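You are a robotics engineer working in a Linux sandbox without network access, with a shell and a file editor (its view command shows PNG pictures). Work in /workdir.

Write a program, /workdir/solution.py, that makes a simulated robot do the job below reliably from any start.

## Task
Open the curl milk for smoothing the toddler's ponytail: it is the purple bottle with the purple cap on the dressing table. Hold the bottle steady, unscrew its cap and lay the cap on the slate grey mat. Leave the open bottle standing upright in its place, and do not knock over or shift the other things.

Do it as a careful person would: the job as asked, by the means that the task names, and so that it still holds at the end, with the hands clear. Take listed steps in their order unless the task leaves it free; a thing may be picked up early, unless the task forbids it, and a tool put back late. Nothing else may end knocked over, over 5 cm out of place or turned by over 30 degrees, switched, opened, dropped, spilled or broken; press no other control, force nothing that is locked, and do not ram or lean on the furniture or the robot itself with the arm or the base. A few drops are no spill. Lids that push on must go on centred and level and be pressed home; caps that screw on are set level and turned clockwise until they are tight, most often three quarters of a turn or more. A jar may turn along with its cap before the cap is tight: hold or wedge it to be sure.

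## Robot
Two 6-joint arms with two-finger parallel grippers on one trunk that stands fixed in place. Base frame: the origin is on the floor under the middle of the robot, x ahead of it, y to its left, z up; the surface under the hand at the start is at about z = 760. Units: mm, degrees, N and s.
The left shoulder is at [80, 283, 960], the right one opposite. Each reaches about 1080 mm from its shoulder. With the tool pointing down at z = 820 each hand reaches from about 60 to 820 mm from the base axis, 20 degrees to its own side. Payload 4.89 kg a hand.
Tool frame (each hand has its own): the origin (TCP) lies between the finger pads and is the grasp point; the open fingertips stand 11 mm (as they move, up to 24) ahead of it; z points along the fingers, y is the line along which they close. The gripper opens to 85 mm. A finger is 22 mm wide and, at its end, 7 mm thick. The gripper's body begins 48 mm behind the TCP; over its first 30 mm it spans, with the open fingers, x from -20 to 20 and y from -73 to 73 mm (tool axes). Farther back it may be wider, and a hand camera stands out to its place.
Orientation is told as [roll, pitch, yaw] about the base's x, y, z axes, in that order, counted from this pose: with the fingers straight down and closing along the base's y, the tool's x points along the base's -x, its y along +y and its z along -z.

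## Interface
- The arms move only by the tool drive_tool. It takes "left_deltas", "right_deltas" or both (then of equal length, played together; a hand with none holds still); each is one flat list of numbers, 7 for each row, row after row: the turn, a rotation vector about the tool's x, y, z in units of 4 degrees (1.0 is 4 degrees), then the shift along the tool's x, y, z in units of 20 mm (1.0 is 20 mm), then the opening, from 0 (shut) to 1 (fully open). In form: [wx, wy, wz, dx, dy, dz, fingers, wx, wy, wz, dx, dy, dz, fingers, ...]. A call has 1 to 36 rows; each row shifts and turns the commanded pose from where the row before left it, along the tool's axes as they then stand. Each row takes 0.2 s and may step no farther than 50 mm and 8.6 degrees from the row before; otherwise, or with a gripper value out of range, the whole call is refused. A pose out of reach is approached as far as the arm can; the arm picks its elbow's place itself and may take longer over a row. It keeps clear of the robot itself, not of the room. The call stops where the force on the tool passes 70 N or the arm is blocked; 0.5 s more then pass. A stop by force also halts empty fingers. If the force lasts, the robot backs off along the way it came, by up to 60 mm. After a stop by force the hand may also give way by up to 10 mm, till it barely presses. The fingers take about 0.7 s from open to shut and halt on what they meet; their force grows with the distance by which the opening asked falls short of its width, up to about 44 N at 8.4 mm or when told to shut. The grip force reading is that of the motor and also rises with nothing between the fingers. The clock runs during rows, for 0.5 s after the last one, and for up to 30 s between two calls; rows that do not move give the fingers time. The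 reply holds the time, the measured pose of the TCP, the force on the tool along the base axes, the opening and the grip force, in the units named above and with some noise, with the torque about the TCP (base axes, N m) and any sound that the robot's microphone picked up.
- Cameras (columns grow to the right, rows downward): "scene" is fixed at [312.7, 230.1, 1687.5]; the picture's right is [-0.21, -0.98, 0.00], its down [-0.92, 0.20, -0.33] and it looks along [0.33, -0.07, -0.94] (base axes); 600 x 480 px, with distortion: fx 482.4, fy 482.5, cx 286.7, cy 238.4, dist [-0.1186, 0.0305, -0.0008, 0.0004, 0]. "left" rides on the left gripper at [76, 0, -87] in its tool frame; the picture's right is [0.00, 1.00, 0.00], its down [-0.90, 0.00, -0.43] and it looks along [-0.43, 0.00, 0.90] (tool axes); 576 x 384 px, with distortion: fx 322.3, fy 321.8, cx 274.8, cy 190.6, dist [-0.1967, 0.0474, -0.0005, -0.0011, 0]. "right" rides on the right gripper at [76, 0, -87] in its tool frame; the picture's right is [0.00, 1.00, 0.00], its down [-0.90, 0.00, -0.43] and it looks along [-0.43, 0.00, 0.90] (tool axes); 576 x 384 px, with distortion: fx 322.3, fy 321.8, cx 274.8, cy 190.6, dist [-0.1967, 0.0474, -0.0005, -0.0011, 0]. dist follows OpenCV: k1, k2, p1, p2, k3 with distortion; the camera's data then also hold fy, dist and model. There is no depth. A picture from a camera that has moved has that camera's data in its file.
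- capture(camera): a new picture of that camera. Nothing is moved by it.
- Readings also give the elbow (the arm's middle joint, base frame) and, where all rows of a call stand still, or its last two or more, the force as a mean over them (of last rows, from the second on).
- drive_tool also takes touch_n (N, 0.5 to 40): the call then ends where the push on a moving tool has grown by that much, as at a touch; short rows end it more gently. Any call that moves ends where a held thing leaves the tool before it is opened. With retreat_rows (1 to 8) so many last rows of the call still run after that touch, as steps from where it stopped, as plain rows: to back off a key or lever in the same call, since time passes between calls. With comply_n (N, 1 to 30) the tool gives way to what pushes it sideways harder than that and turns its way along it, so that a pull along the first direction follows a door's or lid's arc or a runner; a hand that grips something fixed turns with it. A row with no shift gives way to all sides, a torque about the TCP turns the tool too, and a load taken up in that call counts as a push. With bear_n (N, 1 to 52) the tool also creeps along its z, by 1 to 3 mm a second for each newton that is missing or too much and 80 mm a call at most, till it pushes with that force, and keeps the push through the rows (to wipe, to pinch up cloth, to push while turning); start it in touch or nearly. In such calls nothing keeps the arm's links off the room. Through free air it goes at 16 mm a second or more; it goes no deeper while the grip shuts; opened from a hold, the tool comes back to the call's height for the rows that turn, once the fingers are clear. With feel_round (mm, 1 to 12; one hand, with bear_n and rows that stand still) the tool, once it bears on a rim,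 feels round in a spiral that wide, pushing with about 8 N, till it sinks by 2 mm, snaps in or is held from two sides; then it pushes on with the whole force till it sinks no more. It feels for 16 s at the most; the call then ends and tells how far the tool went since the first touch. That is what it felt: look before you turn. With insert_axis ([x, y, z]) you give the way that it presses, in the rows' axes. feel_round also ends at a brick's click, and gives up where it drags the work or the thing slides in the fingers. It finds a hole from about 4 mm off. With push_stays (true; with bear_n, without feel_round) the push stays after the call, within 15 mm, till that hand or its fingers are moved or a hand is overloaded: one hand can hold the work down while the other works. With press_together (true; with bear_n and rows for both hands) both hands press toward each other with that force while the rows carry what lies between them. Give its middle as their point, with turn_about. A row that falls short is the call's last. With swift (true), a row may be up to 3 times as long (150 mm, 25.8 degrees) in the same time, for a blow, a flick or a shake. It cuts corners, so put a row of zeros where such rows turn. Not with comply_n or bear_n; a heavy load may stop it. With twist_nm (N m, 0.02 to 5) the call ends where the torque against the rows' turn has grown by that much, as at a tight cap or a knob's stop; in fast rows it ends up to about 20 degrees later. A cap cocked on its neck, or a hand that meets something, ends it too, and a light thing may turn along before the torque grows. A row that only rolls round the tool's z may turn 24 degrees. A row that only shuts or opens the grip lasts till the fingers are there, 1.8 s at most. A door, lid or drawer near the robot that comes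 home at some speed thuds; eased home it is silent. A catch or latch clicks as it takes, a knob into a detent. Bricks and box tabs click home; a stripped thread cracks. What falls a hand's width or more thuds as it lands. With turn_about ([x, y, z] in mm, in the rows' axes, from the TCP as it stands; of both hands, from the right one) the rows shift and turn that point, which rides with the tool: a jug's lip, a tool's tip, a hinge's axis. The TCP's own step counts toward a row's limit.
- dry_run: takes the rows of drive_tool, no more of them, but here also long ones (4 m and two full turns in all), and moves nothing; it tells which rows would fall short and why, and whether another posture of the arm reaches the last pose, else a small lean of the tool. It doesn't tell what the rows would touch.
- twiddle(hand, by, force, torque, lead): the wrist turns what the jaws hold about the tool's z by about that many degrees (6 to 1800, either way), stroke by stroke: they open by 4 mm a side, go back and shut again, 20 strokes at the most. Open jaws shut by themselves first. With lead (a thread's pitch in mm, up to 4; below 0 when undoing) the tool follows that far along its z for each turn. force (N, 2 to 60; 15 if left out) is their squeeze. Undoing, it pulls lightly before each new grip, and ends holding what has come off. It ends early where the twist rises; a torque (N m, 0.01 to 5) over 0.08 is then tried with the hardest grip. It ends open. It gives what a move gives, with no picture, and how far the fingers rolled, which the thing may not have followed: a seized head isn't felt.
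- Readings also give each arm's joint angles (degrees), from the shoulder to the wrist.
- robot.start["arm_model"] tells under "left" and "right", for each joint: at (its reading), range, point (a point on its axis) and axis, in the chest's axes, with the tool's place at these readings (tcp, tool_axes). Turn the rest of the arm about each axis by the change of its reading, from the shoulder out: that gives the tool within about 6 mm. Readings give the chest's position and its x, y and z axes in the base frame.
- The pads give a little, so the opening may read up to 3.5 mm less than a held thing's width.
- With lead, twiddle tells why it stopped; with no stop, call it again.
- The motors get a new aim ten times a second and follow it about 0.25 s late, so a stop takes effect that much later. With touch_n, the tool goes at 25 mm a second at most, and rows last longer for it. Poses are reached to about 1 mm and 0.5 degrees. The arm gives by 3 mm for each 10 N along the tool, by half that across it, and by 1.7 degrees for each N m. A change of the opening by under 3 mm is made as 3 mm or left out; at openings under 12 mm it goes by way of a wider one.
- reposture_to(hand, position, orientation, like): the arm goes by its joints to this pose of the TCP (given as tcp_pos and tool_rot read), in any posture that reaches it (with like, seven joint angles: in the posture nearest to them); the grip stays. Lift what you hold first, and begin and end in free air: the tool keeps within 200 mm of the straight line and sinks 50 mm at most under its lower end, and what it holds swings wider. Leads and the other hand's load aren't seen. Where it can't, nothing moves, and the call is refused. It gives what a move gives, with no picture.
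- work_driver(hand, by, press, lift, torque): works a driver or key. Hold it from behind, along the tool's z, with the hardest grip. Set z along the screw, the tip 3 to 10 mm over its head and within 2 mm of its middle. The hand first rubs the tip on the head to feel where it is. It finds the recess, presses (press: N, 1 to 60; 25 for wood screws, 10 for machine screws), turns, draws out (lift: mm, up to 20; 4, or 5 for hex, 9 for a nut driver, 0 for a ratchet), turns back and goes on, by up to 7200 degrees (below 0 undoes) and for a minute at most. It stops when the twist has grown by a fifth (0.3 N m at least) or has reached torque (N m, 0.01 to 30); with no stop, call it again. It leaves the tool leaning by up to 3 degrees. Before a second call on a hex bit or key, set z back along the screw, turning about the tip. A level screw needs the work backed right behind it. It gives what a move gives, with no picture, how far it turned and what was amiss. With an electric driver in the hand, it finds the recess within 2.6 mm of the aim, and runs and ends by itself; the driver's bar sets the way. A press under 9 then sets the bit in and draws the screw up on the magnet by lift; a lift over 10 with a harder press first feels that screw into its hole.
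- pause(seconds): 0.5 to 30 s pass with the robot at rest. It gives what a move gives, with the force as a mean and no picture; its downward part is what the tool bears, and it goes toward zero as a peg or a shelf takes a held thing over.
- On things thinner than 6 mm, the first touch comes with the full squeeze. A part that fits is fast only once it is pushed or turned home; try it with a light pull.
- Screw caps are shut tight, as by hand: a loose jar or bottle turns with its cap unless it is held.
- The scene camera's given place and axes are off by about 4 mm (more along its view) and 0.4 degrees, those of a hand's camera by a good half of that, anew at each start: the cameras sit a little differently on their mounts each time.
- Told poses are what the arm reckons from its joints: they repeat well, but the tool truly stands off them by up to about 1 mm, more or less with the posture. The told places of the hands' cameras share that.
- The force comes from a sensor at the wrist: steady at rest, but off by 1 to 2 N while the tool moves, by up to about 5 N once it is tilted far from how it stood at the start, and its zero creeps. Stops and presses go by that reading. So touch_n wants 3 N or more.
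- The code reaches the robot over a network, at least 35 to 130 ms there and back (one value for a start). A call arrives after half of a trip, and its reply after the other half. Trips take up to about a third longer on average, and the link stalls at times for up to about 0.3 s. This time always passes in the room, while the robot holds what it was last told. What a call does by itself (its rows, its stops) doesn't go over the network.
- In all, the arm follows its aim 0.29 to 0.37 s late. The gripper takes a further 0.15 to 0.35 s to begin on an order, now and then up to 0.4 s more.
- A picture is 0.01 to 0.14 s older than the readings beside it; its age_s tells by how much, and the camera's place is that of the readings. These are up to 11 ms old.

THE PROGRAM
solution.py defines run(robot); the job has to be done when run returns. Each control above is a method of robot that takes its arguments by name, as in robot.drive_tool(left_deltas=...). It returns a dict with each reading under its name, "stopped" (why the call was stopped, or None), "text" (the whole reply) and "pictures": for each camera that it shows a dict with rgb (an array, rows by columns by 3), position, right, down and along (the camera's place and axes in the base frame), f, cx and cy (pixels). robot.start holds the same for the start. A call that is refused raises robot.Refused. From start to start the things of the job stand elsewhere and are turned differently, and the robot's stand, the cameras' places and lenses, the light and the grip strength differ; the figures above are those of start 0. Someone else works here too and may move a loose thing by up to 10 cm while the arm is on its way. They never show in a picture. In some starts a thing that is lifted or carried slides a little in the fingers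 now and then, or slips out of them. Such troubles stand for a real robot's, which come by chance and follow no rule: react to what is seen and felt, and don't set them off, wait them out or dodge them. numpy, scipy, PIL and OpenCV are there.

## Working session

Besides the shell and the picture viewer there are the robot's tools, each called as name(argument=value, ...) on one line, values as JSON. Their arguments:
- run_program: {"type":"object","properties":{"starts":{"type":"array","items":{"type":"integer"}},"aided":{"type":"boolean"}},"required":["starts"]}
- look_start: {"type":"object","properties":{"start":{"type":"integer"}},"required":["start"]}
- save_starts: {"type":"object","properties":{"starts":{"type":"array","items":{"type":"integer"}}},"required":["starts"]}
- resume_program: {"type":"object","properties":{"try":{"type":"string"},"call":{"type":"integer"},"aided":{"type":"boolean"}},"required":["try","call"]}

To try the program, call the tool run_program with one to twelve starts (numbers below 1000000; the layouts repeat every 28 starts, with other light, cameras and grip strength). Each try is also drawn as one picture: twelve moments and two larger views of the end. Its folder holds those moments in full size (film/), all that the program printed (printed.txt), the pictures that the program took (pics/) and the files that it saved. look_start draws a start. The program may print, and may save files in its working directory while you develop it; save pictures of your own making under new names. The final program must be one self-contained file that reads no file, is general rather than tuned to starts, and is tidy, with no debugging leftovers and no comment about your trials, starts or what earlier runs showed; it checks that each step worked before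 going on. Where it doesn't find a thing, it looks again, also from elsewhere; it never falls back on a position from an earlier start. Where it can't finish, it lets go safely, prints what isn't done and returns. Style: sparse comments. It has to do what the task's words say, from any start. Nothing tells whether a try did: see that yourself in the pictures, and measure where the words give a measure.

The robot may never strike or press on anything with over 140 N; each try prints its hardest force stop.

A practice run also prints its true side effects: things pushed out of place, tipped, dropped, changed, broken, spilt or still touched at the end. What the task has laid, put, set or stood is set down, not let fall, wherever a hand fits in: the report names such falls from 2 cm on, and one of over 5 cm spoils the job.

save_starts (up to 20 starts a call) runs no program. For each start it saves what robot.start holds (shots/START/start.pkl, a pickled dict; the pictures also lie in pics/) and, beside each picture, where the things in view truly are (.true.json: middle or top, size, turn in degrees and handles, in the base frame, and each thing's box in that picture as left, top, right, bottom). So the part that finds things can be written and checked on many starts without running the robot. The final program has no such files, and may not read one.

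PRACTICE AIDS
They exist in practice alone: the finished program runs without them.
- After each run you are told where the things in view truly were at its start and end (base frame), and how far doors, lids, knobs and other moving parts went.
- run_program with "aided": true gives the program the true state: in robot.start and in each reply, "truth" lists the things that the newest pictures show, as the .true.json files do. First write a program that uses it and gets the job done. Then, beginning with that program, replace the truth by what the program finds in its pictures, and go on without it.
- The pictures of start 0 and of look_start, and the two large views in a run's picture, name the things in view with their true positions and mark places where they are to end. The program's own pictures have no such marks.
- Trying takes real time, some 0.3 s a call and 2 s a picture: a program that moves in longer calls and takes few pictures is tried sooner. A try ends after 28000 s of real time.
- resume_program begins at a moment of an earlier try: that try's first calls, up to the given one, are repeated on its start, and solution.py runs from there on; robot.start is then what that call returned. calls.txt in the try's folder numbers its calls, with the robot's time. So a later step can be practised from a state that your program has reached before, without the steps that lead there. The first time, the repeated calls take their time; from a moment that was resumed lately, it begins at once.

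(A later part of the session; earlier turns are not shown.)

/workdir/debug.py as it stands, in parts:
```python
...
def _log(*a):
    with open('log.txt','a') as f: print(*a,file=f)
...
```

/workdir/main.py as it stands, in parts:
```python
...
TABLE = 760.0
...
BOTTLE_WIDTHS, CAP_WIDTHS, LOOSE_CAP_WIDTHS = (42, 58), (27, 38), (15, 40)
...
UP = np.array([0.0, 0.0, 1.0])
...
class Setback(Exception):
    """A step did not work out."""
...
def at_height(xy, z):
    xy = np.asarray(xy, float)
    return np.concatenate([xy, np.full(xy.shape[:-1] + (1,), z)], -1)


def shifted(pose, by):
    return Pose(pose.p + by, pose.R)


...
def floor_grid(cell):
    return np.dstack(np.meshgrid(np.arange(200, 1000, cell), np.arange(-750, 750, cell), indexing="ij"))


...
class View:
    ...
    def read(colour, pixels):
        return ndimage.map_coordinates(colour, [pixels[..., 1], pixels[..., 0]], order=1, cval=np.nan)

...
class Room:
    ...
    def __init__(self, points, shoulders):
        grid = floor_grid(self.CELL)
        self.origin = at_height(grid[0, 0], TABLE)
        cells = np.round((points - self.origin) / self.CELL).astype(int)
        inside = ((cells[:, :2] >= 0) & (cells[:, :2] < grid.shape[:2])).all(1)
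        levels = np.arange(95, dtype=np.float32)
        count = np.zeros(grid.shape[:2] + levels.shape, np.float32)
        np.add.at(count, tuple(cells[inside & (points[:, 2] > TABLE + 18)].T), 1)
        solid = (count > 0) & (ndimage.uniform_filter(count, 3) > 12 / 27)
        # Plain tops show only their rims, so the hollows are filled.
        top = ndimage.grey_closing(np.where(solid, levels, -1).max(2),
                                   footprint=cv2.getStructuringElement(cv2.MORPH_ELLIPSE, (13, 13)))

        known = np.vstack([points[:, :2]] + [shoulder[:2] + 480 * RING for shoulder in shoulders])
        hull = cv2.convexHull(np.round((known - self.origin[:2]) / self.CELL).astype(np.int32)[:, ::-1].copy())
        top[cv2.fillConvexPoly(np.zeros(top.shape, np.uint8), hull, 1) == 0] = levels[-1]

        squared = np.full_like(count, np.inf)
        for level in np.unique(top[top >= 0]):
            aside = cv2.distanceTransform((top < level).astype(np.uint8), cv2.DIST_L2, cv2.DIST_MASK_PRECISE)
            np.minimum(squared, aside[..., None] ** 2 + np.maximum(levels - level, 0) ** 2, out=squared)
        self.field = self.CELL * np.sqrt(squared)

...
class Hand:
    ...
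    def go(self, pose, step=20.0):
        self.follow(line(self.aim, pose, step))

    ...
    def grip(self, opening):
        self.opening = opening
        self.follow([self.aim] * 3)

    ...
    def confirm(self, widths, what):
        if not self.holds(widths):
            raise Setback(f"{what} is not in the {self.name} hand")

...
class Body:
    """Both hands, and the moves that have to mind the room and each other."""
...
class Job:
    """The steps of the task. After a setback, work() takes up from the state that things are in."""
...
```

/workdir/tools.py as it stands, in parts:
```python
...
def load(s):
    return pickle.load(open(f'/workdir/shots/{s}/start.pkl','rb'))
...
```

View /workdir/pics/c.png

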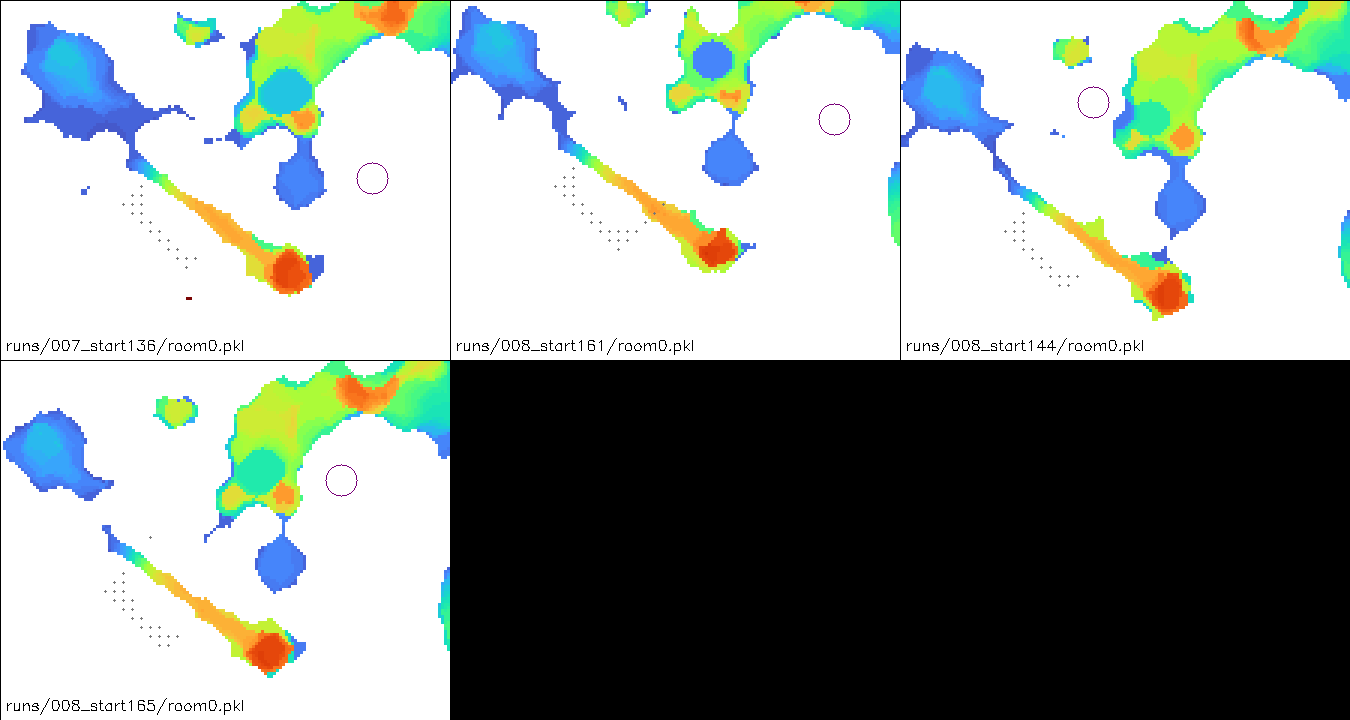

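```bash
cd /workdir && cat > t16.py <<'E'
import pickle,glob,numpy as np
from main import *
np.set_printoptions(suppress=True,precision=0,linewidth=200)
for f in sorted(glob.glob('cl/*.pkl')+glob.glob('runs/0[0-9][7-9]*/room*.pkl')+glob.glob('runs/0[1-9]*/room*.pkl')):
    points,spots,b=pickle.load(open(f,'rb'))
    grid=floor_grid(5); origin=at_height(grid[0,0],TABLE)
    cells=np.round((points-origin)/5).astype(int)
    inside=((cells[:,:2]>=0)&(cells[:,:2]<grid.shape[:2])).all(1)
    count=np.zeros(grid.shape[:2]+(95,),np.float32)
    np.add.at(count,tuple(cells[inside&(points[:,2]>TABLE+18)].T),1)
    solid=(count>0)&(ndimage.uniform_filter(count,3)>12/27)
    lab,n=ndimage.label(ndimage.maximum_filter(solid,7))
    out=[]
    for k in range(1,n+1):
        m=(lab==k)&solid; c=np.argwhere(m).mean(0)*5+origin
        if count[m].sum()<400 and c[2]>TABLE+60 and c[0]<850 and abs(c[1])<450: out.append(f'{c} v{m.sum()} n{count[m].sum():.0f}')
    print(f[-24:],out)
E
python t16.py
```

```text
cl/005_start17_0.pkl ['[443.  38. 853.] v46 n240']
cl/005_start7_0.pkl ['[444.  38. 859.] v12 n82']
cl/006_start100_0.pkl []
cl/006_start101_0.pkl ['[448.  42. 845.] v12 n133', '[535.  28. 872.] v3 n14']
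cl/006_start102_0.pkl ['[398.   7. 845.] v3 n24']
cl/006_start102_1.pkl []
cl/006_start103_0.pkl []
cl/006_start104_0.pkl ['[424. -82. 841.] v74 n364', '[421.   7. 845.] v7 n49']
cl/006_start105_0.pkl []
cl/006_start106_0.pkl ['[432. -20. 825.] v6 n24']
cl/006_start107_0.pkl ['[428. -80. 842.] v37 n130']
cl/006_start108_0.pkl []
cl/006_start109_0.pkl []
cl/006_start110_0.pkl []
cl/006_start111_0.pkl ['[414.   1. 846.] v18 n115']
s/007_start116/room0.pkl []
s/007_start116/room1.pkl ['[482.  -8. 864.] v4 n15']
s/007_start119/room0.pkl ['[452.  39. 852.] v22 n145', '[653. -45. 993.] v3 n14', '[693.  47. 932.] v3 n17']
s/007_start124/room0.pkl ['[429. -21. 827.] v6 n27']
s/007_start124/room1.pkl ['[675.   4. 982.] v5 n15', '[ 792. -236.  826.] v4 n14']
s/007_start130/room0.pkl ['[429. -75. 845.] v14 n105']
s/007_start130/room1.pkl ['[472. -15. 866.] v6 n29', '[ 790. -134.  871.] v35 n148', '[ 802. -225.  825.] v2 n5']
s/007_start132/room0.pkl []
s/007_start136/room0.pkl ['[ 400.   83. 1052.] v3 n14']
s/008_start140/room0.pkl ['[424. -79. 843.] v16 n92']
s/008_start144/room0.pkl ['[420. -82. 841.] v39 n248', '[407.   5. 845.] v14 n60', '[473. -10. 864.] v7 n48']
s/008_start146/room0.pkl []
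s/008_start152/room0.pkl ['[420. -81. 847.] v51 n258']
s/008_start157/room0.pkl ['[446.  33. 851.] v19 n125']
s/008_start158/room0.pkl []
s/008_start161/room0.pkl ['[542.  -8. 870.] v6 n15']
s/008_start165/room0.pkl ['[430. -18. 825.] v2 n13']
```

```bash
cd /workdir && python - <<'E'
s=open('main.py').read()
a="        solid = (count > 0) & (ndimage.uniform_filter(count, 3) > 12 / 27)\n"
b="""        near, around = (ndimage.uniform_filter(count, size) * size ** 3 for size in (3, 7))
        solid = (count > 0) & (near > 12) & (around > 20)
"""
assert a in s or b in s
open('main.py','w').write(s.replace(a,b))
E
grep -n "def open_bottle\|def stand_by\|around > 20" main.py
cat > fault.py <<'E'

# practice only: faults chosen by the bottle's true place (layout)
import os as _os
_FAULTS={(732,79):'drop_lift',(606,-220):'drop_lift',(707,117):'drop_neck',(700,-164):'drop_mat',(706,-184):'moved',(735,146):'drop_standby',(699,-240):'give_up',(745,162):'moved',(763,-131):'drop_lift',(701,112):'drop_mat'}
_F=[None]; _run=run
def run(robot):
    _log('cwd',_os.getcwd()); _run(robot)
def _once(name):
    if _F[0]==name: _F[0]='done'; _log('FAULT',name); return True
def _drop(h):
    h.grip(42); h.body.robot.pause(seconds=1.0)
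_fb=find_bottle
def find_bottle(v):
    b=_fb(v)
    if _F[0] is None: _F[0]=_FAULTS[min(_FAULTS,key=lambda k:np.linalg.norm(b-k))]
    return b
_hb=Job.hold_bottle
def _h(self,hand,*a):
    if _once('moved'): self.bottle=self.bottle+[-25,0]
    _hb(self,hand,*a)
Job.hold_bottle=_h
_lc=Job.lift_cap
def _l(self,hand,pull):
    seated=hand.aim; r=_lc(self,hand,pull)
    if r and _once('drop_lift'): _drop(hand); hand.grip(0); hand.confirm(LOOSE_CAP_WIDTHS,'the cap')
    if r and _once('drop_neck'):
        up=hand.aim; hand.go(shifted(seated,5*UP),8); _drop(hand); hand.go(up); hand.grip(0); hand.confirm(LOOSE_CAP_WIDTHS,'the cap')
    return r
Job.lift_cap=_l
_sb=Body.stand_by
def _sb2(self,hand):
    _sb(self,hand)
    if _once('drop_standby'): _drop(hand); hand.grip(0); hand.confirm(LOOSE_CAP_WIDTHS,'the cap')
Body.stand_by=_sb2
_sd=Job.set_down
def _sd2(self,hand,grip):
    if _once('drop_mat'): hand.go(shifted(hand.aim,40*UP)); _drop(hand); hand.grip(0); hand.confirm(LOOSE_CAP_WIDTHS,'the cap')
    _sd(self,hand,grip)
Job.set_down=_sd2
_la=Job.lay_cap; _wk=Job.work
def _la2(self,hand):
    if _F[0]=='give_up': raise Setback('FAULT no lay')
    _la(self,hand)
def _wk2(self,s):
    if _F[0]=='give_up': raise Setback('FAULT skip')
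    _wk(self,s)
Job.lay_cap=_la2; Job.work=_wk2
E
cat main.py debug.py fault.py > solution.py; python -c "import ast;ast.parse(open('solution.py').read())"
```

```text
364:        solid = (count > 0) & (near > 12) & (around > 20)
637:    def stand_by(self, hand):
700:    def open_bottle(self, holder, turner, hold, unscrew, lay):
```

run_program(starts=[4,24,0,25,6,12,21], aided=true)

```text
start 4: the program ran to its end; ended at 391 s after 201 calls; force stops 0; side effects: none; picture: runs/009_start4/film.png
truly, at the start (base frame, mm): purple curl milk bottle middle [732.0, 78.0, 849.0], turned 120.0 degrees; slate grey heat mat top [474.0, 106.0, 765.0], turned -45.0 degrees; brown bottle cap middle [671.0, -70.0, 953.0], turned -15.0 degrees; hair dryer switch middle [453.0, 8.0, 957.0], slid to -0.0 (shut 0.0, open 24.0); dark red hair dryer middle [443.0, -1.0, 932.0], turned 55.0 degrees; black bottle cap middle [667.0, 11.0, 917.0], turned -80.0 degrees; purple bottle cap middle [732.0, 78.0, 931.0], turned 120.0 degrees; spray can button middle [752.0, -87.0, 908.0], slid to -0.0 (shut 0.0, open 3.0); pine green shampoo bottle middle [671.0, -70.0, 861.0], turned -15.0 degrees; black hair slide middle [499.0, 120.0, 767.0], turned 50.0 degrees; silver bangle middle [539.0, 127.0, 767.0], turned -45.0 degrees; slate grey heat mat middle [513.0, 135.0, 762.0], turned -45.0 degrees; black bottle cap middle [748.0, -4.0, 889.0], turned 105.0 degrees; grey balm cap middle [709.0, -61.0, 839.0], turned -15.0 degrees; black bottle cap middle [793.0, -23.0, 909.0], turned -115.0 degrees; rose hair slide middle [540.0, 83.0, 767.0], turned 3.0 degrees
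truly, at the end (base frame, mm): purple curl milk bottle middle [728.0, 72.0, 849.0], turned 117.0 degrees; slate grey heat mat top [474.0, 106.0, 765.0], turned -45.0 degrees; dark red hair dryer middle [443.0, -1.0, 932.0], turned 55.0 degrees; hair dryer switch middle [453.0, 8.0, 957.0], slid to -0.0 (shut 0.0, open 24.0); purple bottle cap middle [426.0, 136.0, 775.0], turned 151.0 degrees; brown bottle cap middle [671.0, -70.0, 953.0], turned -15.0 degrees
truly, parts that move: hair dryer switch slides from 0 (shut) to 24 (open) mm: -0 at the start, -0 to -0 on the way, -0 at the end; spray can button slides from 0 (shut) to 3 (open) mm: -0 at the start, -0 to -0 on the way, -0 at the end
Setback: the cap is not in the right hand.

start 24: the program ran to its end; ended at 345 s after 181 calls; force stops 0; side effects: none; picture: runs/009_start24/film.png
truly, at the start (base frame, mm): purple curl milk bottle middle [606.0, -220.0, 849.0], turned -38.0 degrees; slate grey heat mat top [509.0, 71.0, 765.0], turned -45.0 degrees; hair dryer switch middle [488.0, -27.0, 957.0], slid to -0.0 (shut 0.0, open 24.0); purple bottle cap middle [606.0, -220.0, 931.0], turned -38.0 degrees; dark red hair dryer middle [478.0, -36.0, 932.0], turned 55.0 degrees; black bottle cap middle [702.0, -24.0, 917.0], turned -80.0 degrees; brown bottle cap middle [707.0, -105.0, 953.0], turned -15.0 degrees; black hair slide middle [535.0, 85.0, 767.0], turned 50.0 degrees; silver bangle middle [575.0, 92.0, 767.0], turned -45.0 degrees; dark olive lotion bottle middle [702.0, -24.0, 844.0], turned -80.0 degrees; black bottle cap middle [783.0, -39.0, 889.0], turned 105.0 degrees; slate grey heat mat middle [548.0, 100.0, 762.0], turned -45.0 degrees; rose hair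 slide middle [576.0, 48.0, 767.0], turned 3.0 degrees; white bottle cap middle [848.0, 71.0, 913.0], turned -45.0 degrees; pine green shampoo bottle middle [707.0, -105.0, 861.0], turned -15.0 degrees; spiral dryer stand middle [452.0, -73.0, 839.0], turned -45.0 degrees
truly, at the end (base frame, mm): purple curl milk bottle middle [607.0, -226.0, 849.0], turned 3.0 degrees; slate grey heat mat top [509.0, 71.0, 765.0], turned -45.0 degrees; dark red hair dryer middle [478.0, -36.0, 932.0], turned 55.0 degrees; hair dryer switch middle [488.0, -27.0, 957.0], slid to -0.0 (shut 0.0, open 24.0)
truly, parts that move: hair dryer switch slides from 0 (shut) to 24 (open) mm: -0 at the start, -0 to -0 on the way, -0 at the end; spray can button slides from 0 (shut) to 3 (open) mm: -0 at the start, -0 to -0 on the way, -0 at the end
Setback: the cap is not in the left hand.

start 0: the program ran to its end; ended at 394 s after 197 calls; force stops 0; side effects: none; picture: runs/009_start0/film.png
truly, at the start (base frame, mm): purple curl milk bottle middle [707.0, 117.0, 849.0], turned -142.0 degrees; slate grey heat mat top [474.0, 106.0, 765.0], turned -45.0 degrees; hair dryer switch middle [453.0, 8.0, 957.0], slid to -0.0 (shut 0.0, open 24.0); dark red hair dryer middle [443.0, -1.0, 932.0], turned 55.0 degrees; hair dryer plug middle [750.0, 325.0, 808.0], turned -45.0 degrees; purple bottle cap middle [707.0, 117.0, 931.0], turned -142.0 degrees; brown bottle cap middle [671.0, -70.0, 953.0], turned -15.0 degrees; black bottle cap middle [667.0, 11.0, 917.0], turned -80.0 degrees; white bottle cap middle [813.0, 106.0, 913.0], turned -45.0 degrees; hair dryer cord middle [810.0, 242.0, 782.0]; spiral dryer stand middle [416.0, -37.0, 839.0],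 turned -45.0 degrees; pine green shampoo bottle middle [671.0, -70.0, 861.0], turned -15.0 degrees; yellow jar lid middle [554.0, -64.0, 791.0], turned -15.0 degrees; spray can button middle [752.0, -87.0, 908.0], slid to -0.0 (shut 0.0, open 3.0); yellow rinse bottle middle [813.0, 106.0, 839.0], turned -45.0 degrees; yellow-lidded pomade jar middle [554.0, -64.0, 777.0], turned -15.0 degrees
truly, at the end (base frame, mm): purple curl milk bottle middle [702.0, 110.0, 849.0], turned -138.0 degrees; slate grey heat mat top [474.0, 106.0, 765.0], turned -45.0 degrees; dark red hair dryer middle [443.0, -1.0, 932.0], turned 55.0 degrees; hair dryer switch middle [453.0, 8.0, 957.0], slid to -0.0 (shut 0.0, open 24.0); purple bottle cap middle [424.0, 135.0, 775.0], turned 76.0 degrees; brown bottle cap middle [671.0, -70.0, 953.0], turned -15.0 degrees
truly, parts that move: hair dryer switch slides from 0 (shut) to 24 (open) mm: -0 at the start, -0 to -0 on the way, -0 at the end; spray can button slides from 0 (shut) to 3 (open) mm: -0 at the start, -0 to -0 on the way, -0 at the end; rose hair slide tongue turns from 0 (shut) to 45 (open) degrees: -0 at the start, -0 to -0 on the way, -0 at the end
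Setback: the cap is not in the right hand.

start 25: the program ran to its end; ended at 334 s after 174 calls; force stops 0; side effects: none; picture: runs/009_start25/film.png
truly, at the start (base frame, mm): purple curl milk bottle middle [700.0, -164.0, 849.0], turned -65.0 degrees; slate grey heat mat top [474.0, 106.0, 765.0], turned -45.0 degrees; purple bottle cap middle [700.0, -164.0, 931.0], turned -65.0 degrees; hair dryer switch middle [453.0, 8.0, 957.0], slid to -0.0 (shut 0.0, open 24.0); brown bottle cap middle [671.0, -70.0, 953.0], turned -15.0 degrees; black bottle cap middle [667.0, 11.0, 917.0], turned -80.0 degrees; dark red hair dryer middle [443.0, -1.0, 932.0], turned 55.0 degrees; pink silk peony middle [870.0, -219.0, 937.0], turned -18.0 degrees; spray can button middle [752.0, -87.0, 908.0], slid to -0.0 (shut 0.0, open 3.0); pine green shampoo bottle middle [671.0, -70.0, 861.0], turned -15.0 degrees; pink tail comb middle [584.0, -135.0, 762.0], turned 5.0 degrees; yellow jar lid middle [554.0, -64.0, 791.0], turned -15.0 degrees; brown jar lid middle [828.0, -147.0, 897.0], turned -15.0 degrees; white bottle cap middle [813.0, 106.0, 913.0], turned -45.0 degrees; grey balm cap middle [709.0, -61.0, 839.0], turned -15.0 degrees; white cream jar middle [828.0, -147.0, 884.0], turned -15.0 degrees
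truly, at the end (base frame, mm): purple curl milk bottle middle [699.0, -164.0, 849.0], turned -63.0 degrees; slate grey heat mat top [478.0, 109.0, 765.0], turned -46.0 degrees; dark red hair dryer middle [443.0, -1.0, 932.0], turned 55.0 degrees; hair dryer switch middle [453.0, 8.0, 957.0], slid to -0.0 (shut 0.0, open 24.0); purple bottle cap middle [471.0, 180.0, 775.0], turned -82.0 degrees
truly, parts that move: hair dryer switch slides from 0 (shut) to 24 (open) mm: -0 at the start, -0 to -0 on the way, -0 at the end; spray can button slides from 0 (shut) to 3 (open) mm: -0 at the start, -0 to -0 on the way, -0 at the end; left little drawer slides from 0 (shut) to 52 (open) mm: 0 at the start, 0 to 0 on the way, 0 at the end; rose hair slide tongue turns from 0 (shut) to 45 (open) degrees: -0 at the start, -0 to -0 on the way, -0 at the end
Setback: the cap is not in the left hand.

start 6: the program ran to its end; ended at 280 s after 152 calls; force stops 0; side effects: none; picture: runs/009_start6/film.png
truly, at the start (base frame, mm): purple curl milk bottle middle [706.0, -184.0, 849.0], turned 120.0 degrees; slate grey heat mat top [474.0, 106.0, 765.0], turned -45.0 degrees; hair dryer switch middle [453.0, 8.0, 957.0], slid to -0.0 (shut 0.0, open 24.0); black bottle cap middle [667.0, 11.0, 917.0], turned -80.0 degrees; dark red hair dryer middle [443.0, -1.0, 932.0], turned 55.0 degrees; brown bottle cap middle [671.0, -70.0, 953.0], turned -15.0 degrees; purple bottle cap middle [706.0, -184.0, 931.0], turned 120.0 degrees; black bottle cap middle [748.0, -4.0, 889.0], turned 105.0 degrees; dark olive lotion bottle middle [667.0, 11.0, 844.0], turned -80.0 degrees; white bottle cap middle [813.0, 106.0, 913.0], turned -45.0 degrees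; silver bangle middle [539.0, 127.0, 767.0], turned -45.0 degrees; black hair slide middle [499.0, 120.0, 767.0], turned 50.0 degrees; rose hair slide middle [540.0, 83.0, 767.0], turned 3.0 degrees; slate grey heat mat middle [513.0, 135.0, 762.0], turned -45.0 degrees; pine green shampoo bottle middle [671.0, -70.0, 861.0], turned -15.0 degrees; black bottle cap middle [793.0, -22.0, 909.0], turned -115.0 degrees
truly, at the end (base frame, mm): purple curl milk bottle middle [705.0, -183.0, 849.0], turned 120.0 degrees; slate grey heat mat top [474.0, 106.0, 765.0], turned -45.0 degrees; dark red hair dryer middle [443.0, -1.0, 932.0], turned 55.0 degrees; hair dryer switch middle [453.0, 8.0, 957.0], slid to -0.0 (shut 0.0, open 24.0); purple bottle cap middle [425.0, 122.0, 775.0], turned 10.0 degrees
truly, parts that move: hair dryer switch slides from 0 (shut) to 24 (open) mm: -0 at the start, -0 to -0 on the way, -0 at the end; spray can button slides from 0 (shut) to 3 (open) mm: -0 at the start, -0 to -0 on the way, -0 at the end; left little drawer slides from 0 (shut) to 52 (open) mm: 0 at the start, 0 to 0 on the way, 0 at the end; black hair slide tongue turns from 0 (shut) to 45 (open) degrees: -0 at the start, -0 to -0 on the way, -0 at the end; rose hair slide tongue turns from 0 (shut) to 45 (open) degrees: -0 at the start, -0 to -0 on the way, -0 at the end
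Setback: the bottle is not where it was expected.

start 12: the program ran to its end; ended at 373 s after 340 calls; force stops 0; side effects: curl milk/cap tipped; picture: runs/009_start12/film.png
truly, at the start (base frame, mm): purple curl milk bottle middle [735.0, 147.0, 849.0], turned -34.0 degrees; slate grey heat mat top [474.0, 106.0, 765.0], turned -45.0 degrees; brown bottle cap middle [671.0, -70.0, 953.0], turned -15.0 degrees; hair dryer switch middle [453.0, 8.0, 957.0], slid to -0.0 (shut 0.0, open 24.0); dark red hair dryer middle [443.0, -1.0, 932.0], turned 55.0 degrees; black bottle cap middle [667.0, 11.0, 917.0], turned -80.0 degrees; pine green shampoo bottle middle [671.0, -70.0, 861.0], turned -15.0 degrees; spray can button middle [752.0, -87.0, 908.0], slid to -0.0 (shut 0.0, open 3.0); yellow jar lid middle [554.0, -64.0, 791.0], turned -15.0 degrees; black bottle cap middle [748.0, -4.0, 889.0], turned 105.0 degrees; dark olive lotion bottle middle [667.0, 11.0, 844.0], turned -80.0 degrees; yellow-lidded pomade jar middle [554.0, -64.0, 777.0], turned -15.0 degrees; black bottle cap middle [793.0, -22.0, 909.0], turned -115.0 degrees; spiral dryer stand middle [416.0, -37.0, 839.0], turned -45.0 degrees; black bottle cap middle [732.0, -48.0, 819.0], turned -15.0 degrees; pink tail comb middle [584.0, -135.0, 762.0], turned 5.0 degrees
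truly, at the end (base frame, mm): purple curl milk bottle middle [734.0, 142.0, 849.0], turned -33.0 degrees; slate grey heat mat top [474.0, 106.0, 765.0], turned -45.0 degrees; dark red hair dryer middle [443.0, -1.0, 932.0], turned 55.0 degrees; hair dryer switch middle [453.0, 8.0, 957.0], slid to -0.0 (shut 0.0, open 24.0)
truly, parts that move: hair dryer switch slides from 0 (shut) to 24 (open) mm: -0 at the start, -0 to -0 on the way, -0 at the end; spray can button slides from 0 (shut) to 3 (open) mm: -0 at the start, -0 to -0 on the way, -0 at the end
Setback: the cap is not in the right hand.
Setback: the loose cap was not found.
Setback: the loose cap was not found.
Setback: the loose cap was not found.
Setback: the loose cap was not found.
Setback: the loose cap was not found.
Not done: the cap is not on the mat.

start 21: the program ran to its end; ended at 213 s after 104 calls; force stops 0; side effects: none; picture: runs/009_start21/film.png
truly, at the start (base frame, mm): purple curl milk bottle middle [699.0, -239.0, 849.0], turned 22.0 degrees; slate grey heat mat top [544.0, 106.0, 765.0], turned -45.0 degrees; hair dryer switch middle [523.0, 8.0, 957.0], slid to -0.0 (shut 0.0, open 24.0); dark red hair dryer middle [514.0, -1.0, 932.0], turned 55.0 degrees; purple bottle cap middle [699.0, -239.0, 931.0], turned 22.0 degrees; black bottle cap middle [737.0, 11.0, 917.0], turned -80.0 degrees; brown bottle cap middle [742.0, -70.0, 953.0], turned -15.0 degrees; black hair slide middle [570.0, 120.0, 767.0], turned 50.0 degrees; rose hair slide middle [611.0, 83.0, 767.0], turned 3.0 degrees; spiral dryer stand middle [487.0, -37.0, 839.0], turned -45.0 degrees; silver bangle middle [610.0, 127.0, 767.0], turned -45.0 degrees; slate grey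 heat mat middle [583.0, 135.0, 762.0], turned -45.0 degrees; dark olive lotion bottle middle [737.0, 11.0, 844.0], turned -80.0 degrees; yellow jar lid middle [625.0, -64.0, 791.0], turned -15.0 degrees; pine green shampoo bottle middle [742.0, -70.0, 861.0], turned -15.0 degrees; black bottle cap middle [819.0, -4.0, 889.0], turned 105.0 degrees
truly, at the end (base frame, mm): purple curl milk bottle middle [698.0, -239.0, 849.0], turned 24.0 degrees; slate grey heat mat top [544.0, 106.0, 765.0], turned -45.0 degrees; purple bottle cap middle [698.0, -239.0, 935.0], turned 5.0 degrees; dark red hair dryer middle [514.0, -1.0, 932.0], turned 55.0 degrees; hair dryer switch middle [523.0, 8.0, 957.0], slid to -0.0 (shut 0.0, open 24.0)
truly, parts that move: hair dryer switch slides from 0 (shut) to 24 (open) mm: -0 at the start, -0 to -0 on the way, -0 at the end; spray can button slides from 0 (shut) to 3 (open) mm: -0 at the start, -0 to -0 on the way, -0 at the end; left little drawer slides from 0 (shut) to 52 (open) mm: 0 at the start, 0 to 0 on the way, 0 at the end
Setback: FAULT no lay.
Setback: FAULT skip.
Setback: FAULT skip.
Setback: FAULT skip.
Setback: FAULT skip.
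Setback: FAULT skip.
Not done: the cap is not on the mat.
```

```bash
cd /workdir && for s in 24 25; do echo == $s; grep -v survey runs/009_start$s/log.txt | grep -v "^\* plan_" | sed -n '/FAULT/,$p' | cut -c1-175 | head -52; done
```

```text
== 24
FAULT drop_lift
  148.2 open_bottle.unscrew._l._drop.grip l 3 [ 601.  -218.1 1006.1] err [0.6 1.5 0.5] [ 0.1 -0.   0. ] F [-0.3 -0.1 -0.1] w 42.5 0.1  
  152.1 open_bottle.unscrew._l.grip l 3 [ 601.  -218.1 1006.1] err [0. 0. 0.] [0. 0. 0.] F [-0.2 -0.1  0. ] w 0.0 22.6  
SETBACK the cap is not in the left hand
  158.6 withdraw.park.travel l 28 [ 378.4  356.2 1147.6] err [-1.6 -0.8 -2.4] [0.1 0.1 0. ] F [ 0.3  0.2 -0.3] w 0.0 22.4  
  161.1 withdraw.grip l 3 [ 378.5  356.2 1147.6] err [-1.5 -0.8 -2.4] [0.1 0.1 0. ] F [ 0.1  0.  -0.2] w 85.2 0.0  
  163.0 withdraw.park.back_out.grip r 3 [ 609.1 -228.1  858.8] err [0. 0. 0.] [0. 0. 0.] F [ 1.4 -2.5 -2.1] w 56.7 0.0  
  165.0 withdraw.park.back_out.grip r 3 [ 609.1 -228.1  858.8] err [0. 0. 0.] [0. 0. 0.] F [ 1.2 -2.4 -1.8] w 79.7 0.1  
  167.5 withdraw.park.back_out.go r 8 [ 631.4 -272.9  891.3] err [0.3 0.4 0.4] [-0.  0. -0.] F [ 1.4 -2.1 -1.4] w 79.7 0.1  
  174.4 withdraw.park.travel r 30 [ 379.2 -358.9 1149.4] err [-0.8 -1.9 -0.6] [-0.2  0.2 -0.3] F [ 0.2 -0.1  0.4] w 79.7 0.1  
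  176.3 withdraw.grip r 3 [ 379.2 -358.9 1149.4] err [0. 0. 0.] [0. 0. 0.] F [0.2 0.1 0.1] w 85.2 0.1  
* find_mat (26, array([520.8, 125.2]))
* is_capped True
* fit_outline bottle_outline 13 [ 615 -215] [ 604.7 -221.7] d=12.3 c=0.53
* CHOSEN right hold 55 (115, 33, 95) unscrew 28 (300, -24)
  244.0 open_bottle._h.hold_bottle.travel r 25 [ 627.4 -271.5 1020.1] err [-0.7  0.4 -0.8] [-0.   0.   0.1] F [ 1.5 -3.1 -0.7] w 85.2 0.1  
* fit_outline body_outline 1 [ 604.7 -221.7] [ 606.  -221.3] d=1.4 c=0.70
  246.9 open_bottle._h.hold_bottle.approach.feel r 9 [ 628.2 -272.   978.1] err [ 0.1 -0.1  0.5] [-0.   0.   0.1] F [ 1.6 -3.  -0.9] w 85.2 0.0  
* fit_outline body_outline 1 [ 604.7 -221.7] [ 607.  -222.7] d=2.5 c=0.73
  249.7 open_bottle._h.hold_bottle.approach.feel r 9 [ 628.5 -272.1  934. ] err [ 0.4 -0.2 -0.3] [-0. -0. -0.] F [ 1.8 -3.1 -1.1] w 85.2 0.1  
* fit_outline body_outline 1 [ 604.7 -221.7] [ 607.  -222.7] d=2.5 c=0.64
  252.7 open_bottle._h.hold_bottle.approach.feel r 9 [ 628.6 -272.1  891.5] err [ 0.5 -0.2  0.6] [ 0.  0. -0.] F [ 2.1 -3.6 -0.8] w 85.2 0.0  
* fit_outline body_outline 1 [ 604.7 -221.7] [ 606.3 -222.3] d=1.7 c=0.68
  254.9 open_bottle._h.hold_bottle.approach.feel r 6 [ 618.6 -249.7  874.5] err [-0.5 -0.  -0.1] [ 0.  0. -0.] F [ 1.9 -3.6 -1.2] w 85.2 0.1  
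* fit_outline body_outline 1 [ 606.3 -222.3] [ 606.7 -222.4] d=0.4 c=0.60
  257.2 open_bottle._h.hold_bottle.approach.feel r 6 [ 608.1 -227.2  858.6] err [-0.3 -0.3  0.3] [ 0.  0. -0.] F [ 1.5 -3.4 -1.2] w 85.2 0.1  
* fit_outline body_outline 1 [ 606.3 -222.3] [ 607.3 -224. ] d=2.0 c=0.46
  259.4 open_bottle._h.hold_bottle.grip r 3 [ 608.4 -226.1  858.6] err [0.3 1.1 0. ] [-0.   0.   0.1] F [ 2.  -3.3 -1.1] w 60.5 0.0  
  261.3 open_bottle._h.hold_bottle.grip r 3 [ 608.5 -226.3  858.8] err [ 0.1 -0.2  0.2] [ 0.  -0.  -0.1] F [ 1.  -3.   3.2] w 49.9 29.8  
  267.9 open_bottle.unscrew.travel l 28 [ 607.4 -213.7 1003. ] err [-1.2 -0.1 -0.7] [-0.1 -0.3  0. ] F [ 0.1 -1.  -1.2] w 85.2 0.0  
  270.0 open_bottle.unscrew.grip l 3 [ 607.3 -213.7 1003.1] err [-0.1  0.   0.1] [0. 0. 0.] F [ 0.3 -1.  -1.1] w 46.5 0.1  
* fit_outline cap_outline 1 [ 606.3 -222.3] [ 604.6 -217.6] d=5.0 c=0.39
  271.2 open_bottle.unscrew.go l 1 [ 608.2 -211.8 1003.4] err [ 0.1  0.2 -0.3] [-0.   0.3  0.1] F [ 0.2 -0.7 -0.9] w 46.5 0.1  
  274.4 open_bottle.unscrew.approach.feel l 11 [ 608.1 -212.3  947.5] err [ 0.  -0.3 -1.2] [-0.1 -0.3  0.1] F [ 0.5 -0.7 -0.7] w 46.5 0.1  
  276.5 open_bottle.unscrew.grip l 3 [ 607.8 -212.4  947.7] err [-0.3 -0.1  0.2] [ 0.  -0.2 -0. ] F [-2.7 -0.6 -0.8] w 31.3 29.6  
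  280.6 open_bottle.unscrew l 16 [ 596.9 -218.4  949.8] err [ 0.8 -0.2  0.3] [0.2 0.  0.2] F [-1.7 -1.7 -0.1] w 31.3 29.5  
  284.3 open_bottle.unscrew._l.lift_cap.feel l 14 [ 596.9 -218.3  963.7] err [ 0.8 -0.1  0.2] [0.1 0.1 0.1] F [-0.3 -0.6 -0.4] w 31.3 29.7  
  286.4 open_bottle.unscrew._l.lift_cap.go l 6 [ 597.2 -218.3 1004. ] err [ 1.1 -0.1 -0.5] [0.1 0.1 0.1] F [-0.3 -0.7 -0.4] w 31.3 29.8  
  293.4 open_bottle._la2.lay_cap.travel l 27 [ 446.8   91.9 1109.1] err [ 0.5 -0.4 -0.9] [-0.   0.3 -0. ] F [-0.1 -0.1  0. ] w 31.3 29.7  
* bare 0.98
  295.4 open_bottle._la2.lay_cap.go l 4 [ 446.    92.1 1110.1] err [-0.3 -0.2  0.1] [-0.1  0.3  0. ] F [-0.3 -0.3 -0.2] w 31.3 30.1  
  308.6 open_bottle._la2.lay_cap.approach.feel l 58 [448.1  91.2 823.6] err [ 1.8 -1.1  0.9] [-0.1  0.2  0. ] F [-0.2 -0.6  0.3] w 31.3 29.4  
  314.1 open_bottle._la2.lay_cap._sd2.set_down.feel l 28 [448.2  90.9 791. ] err [ 1.9 -1.4 10.3] [-0.1  0.2  0. ] F [ 0.3 -0.6  1. ] w 31.3 31.0 stopped in row 25 (left hand)
  315.8 open_bottle._la2.lay_cap._sd2.set_down.back_out.grip l 3 [448.2  90.8 791. ] err [ 0.  -0.1  0. ] [0. 0. 0.] F [ 0.  -0.5  0.2] w 38.4 0.0  
  318.0 open_bottle._la2.lay_cap._sd2.set_down.back_out.grip l 3 [448.2  90.8 791. ] err [0. 0. 0.] [0. 0. 0.] F [ 0.  -0.6  0.2] w 50.5 0.1  
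  319.7 open_bottle._la2.lay_cap._sd2.set_down.back_out.go l 4 [446.3  93.1 822.6] err [ 0.   0.8 -0.1] [0. 0. 0.] F [-0.3 -0.5 -0.1] w 50.5 0.0  
  323.8 open_bottle._la2.lay_cap l 16 [ 445.3   93.2 1110.8] err [-1.   0.9  0.8] [ 0.3 -0.1 -0. ] F [-0.1 -0.1  0. ] w 50.5 0.0  
* fit_outline loose_cap_outline 1 [455  90] [456.  89.] d=1.4 c=0.77
  325.6 open_bottle.release_bottle.back_out.grip r 3 [ 608.  -226.5  858.3] err [0. 0. 0.] [0. 0. 0.] F [ 1.6 -3.4 -1.3] w 57.4 0.1  
  327.6 open_bottle.release_bottle.back_out.grip r 3 [ 608.  -226.5  858.3] err [0. 0. 0.] [0. 0. 0.] F [ 1.5 -3.4 -1.4] w 79.0 0.2  
  330.1 open_bottle.release_bottle.back_out.go r 8 [ 630.1 -272.8  890.1] err [ 0.4 -0.3 -0.8] [ 0.  0. -0.] F [ 1.1 -2.7 -2.1] w 79.0 0.0  
* fit_outline body_outline 1 [ 606.3 -222.3] [ 607.9 -228.2] d=6.1 c=0.57
== 25
FAULT drop_mat
  180.9 open_bottle._la2.lay_cap._sd2.go l 2 [422.7 138.3 862.4] err [-0.1  1.1  0.9] [-0.1 -0.1 -0.1] F [-0.2  0.2 -0.5] w 31.3 25.0  
  182.8 open_bottle._la2.lay_cap._sd2._drop.grip l 3 [422.7 138.3 862.4] err [-0.1  1.1  0.9] [-0.1 -0.1 -0.1] F [-0.3  0.3 -0.4] w 42.3 0.0  
  186.4 open_bottle._la2.lay_cap._sd2.grip l 3 [422.7 138.3 862.4] err [0. 0. 0.] [0. 0. 0.] F [-0.2  0.4 -0.4] w 0.0 20.2  
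SETBACK the cap is not in the left hand
  191.3 withdraw.park.travel l 20 [ 381.3  358.3 1149.7] err [ 1.2  1.4 -0.3] [ 0.3 -0.2  0.1] F [-0.4  0.   0.2] w 0.0 19.2  
  193.6 withdraw.grip l 3 [ 381.3  358.3 1149.7] err [ 1.2  1.4 -0.3] [ 0.3 -0.2  0.1] F [-0.4 -0.2 -0.1] w 85.3 0.1  
  195.5 withdraw.park.back_out.grip r 3 [ 698.5 -168.   858.8] err [0. 0. 0.] [0. 0. 0.] F [ 0.3 -1.5  1. ] w 56.8 0.0  
  197.6 withdraw.park.back_out.grip r 3 [ 698.5 -168.   858.8] err [0. 0. 0.] [0. 0. 0.] F [ 0.3 -1.3  1.2] w 78.9 0.1  
  200.1 withdraw.park.back_out.go r 8 [ 685.1 -215.1  891.4] err [0.4 1.1 0.5] [0.  0.  0.1] F [ 0.4 -0.8  0.4] w 78.9 0.0  
  206.0 withdraw.park.travel r 25 [ 380.7 -358.  1150.5] err [ 0.6 -0.9  0.5] [ 0.2  0.  -0.3] F [-0.2 -0.2  0.2] w 78.9 0.0  
  207.9 withdraw.grip r 3 [ 380.7 -357.9 1150.5] err [0.  0.1 0. ] [0. 0. 0.] F [ 0.2 -0.3  0.3] w 85.3 0.1  
* find_mat (15, array([522., 198.]))
* is_capped False
* fit_outline loose_cap_outline 15 [420 142] [424. 136.] d=7.2 c=0.52
  270.8 pick_up.grip l 3 [ 380.4  358.  1149. ] err [0.  0.1 0. ] [0. 0. 0.] F [ 0.1  0.6 -0.3] w 56.3 0.0  
  274.9 pick_up.travel l 16 [419.4 140.6 966.7] err [ 0.1  0.7 -0.6] [0.1 0.1 0.1] F [-0.1  0.6  0.4] w 56.3 0.0  
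  280.2 pick_up.approach.feel l 22 [419.5 141.4 857.5] err [0.2 1.5 0.2] [0.1 0.1 0.1] F [0.1 0.2 0.7] w 56.3 0.0  
* fit_outline loose_cap_outline 1 [424. 136.] [424.7 138.3] d=2.4 c=0.88
  283.0 pick_up.approach.feel l 9 [419.6 141.5 817.2] err [-0.4 -0.7 -0.1] [0.1 0.1 0.1] F [0.  0.8 0.1] w 56.3 0.0  
  286.9 pick_up.feel l 15 [420.4 143.4 787.3] err [ 0.4  1.2 -0. ] [0.1 0.1 0.1] F [0.3 0.5 0.2] w 56.3 0.1  
  288.0 pick_up.go l 1 [420.4 143.4 789. ] err [ 0.   0.  -0.3] [0. 0. 0.] F [0.2 0.4 0. ] w 56.3 0.1  
  290.1 pick_up.grip l 3 [420.3 143.3 790.4] err [-0.1 -0.1  1.4] [-0.1 -0.1 -0.2] F [-0.2  0.6  2.7] w 31.3 24.8  
  291.8 pick_up.go l 4 [420.5 142.5 817.6] err [0.5 0.3 0.3] [-0.1  0.1 -0. ] F [-0.2  0.7 -0.6] w 31.3 24.9  
  297.3 _la2.lay_cap.travel l 22 [ 465.   181.8 1111.3] err [ 0.3 -1.3  1.3] [-0.4 -0.2 -0.2] F [-0.2  0.2 -0.2] w 31.3 24.7  
* bare 0.98
  298.9 _la2.lay_cap.go l 3 [ 465.4  181.3 1111.1] err [ 0.7 -1.8  1.1] [-0.1 -0.  -0.2] F [ 0.   0.5 -0.2] w 31.3 24.4  
  312.1 _la2.lay_cap.approach.feel l 58 [463.3 183.1 821.5] err [-1.4  0.  -0.8] [-0.2 -0.1 -0.2] F [-0.1  0.5  0.6] w 31.3 24.4  
  317.6 _la2.lay_cap._sd2.set_down.feel l 28 [463.7 183.7 790.3] err [-1.   0.6 10. ] [-0.2 -0.1 -0.2] F [0.5 0.3 0.5] w 31.3 24.9 stopped in row 24 (left hand): TOUCH 
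  319.5 _la2.lay_cap._sd2.set_down.back_out.grip l 3 [463.7 183.7 790.3] err [0. 0. 0.] [0. 0. 0.] F [0.3 0.3 0.4] w 38.3 0.1  
  321.4 _la2.lay_cap._sd2.set_down.back_out.grip l 3 [463.7 183.7 790.3] err [0. 0. 0.] [0. 0. 0.] F [0.2 0.5 0. ] w 50.5 0.1  
  323.3 _la2.lay_cap._sd2.set_down.back_out.go l 5 [464.5 182.8 822. ] err [-0.2 -0.3 -0.3] [-0.  0.  0.] F [ 0.3  0.  -0.6] w 50.5 0.1  
  327.1 _la2.lay_cap l 15 [ 464.5  183.1 1110.4] err [-0.2  0.   0.4] [-0.1  0.2 -0. ] F [-0.1  0.7 -0.2] w 50.5 0.0  
* fit_outline loose_cap_outline 1 [470 180] [469.  181.7] d=2.0 c=0.76
  329.1 withdraw.park.travel r 5 [ 380.1 -356.9 1150.2] err [0.  0.2 0.2] [ 0.   0.  -0.4] F [-0.1 -0.4  0.2] w 85.3 0.0  
  332.2 withdraw.park.travel l 11 [ 380.   356.5 1150.4] err [-0.1 -0.4  0.4] [-0.1 -0.2  0. ] F [ 0.   0.3 -0.3] w 50.5 0.0  
  334.3 withdraw.grip l 3 [ 380.   356.5 1150.4] err [0. 0. 0.] [0. 0. 0.] F [-0.1  0.1 -0.3] w 85.3 0.1  
```

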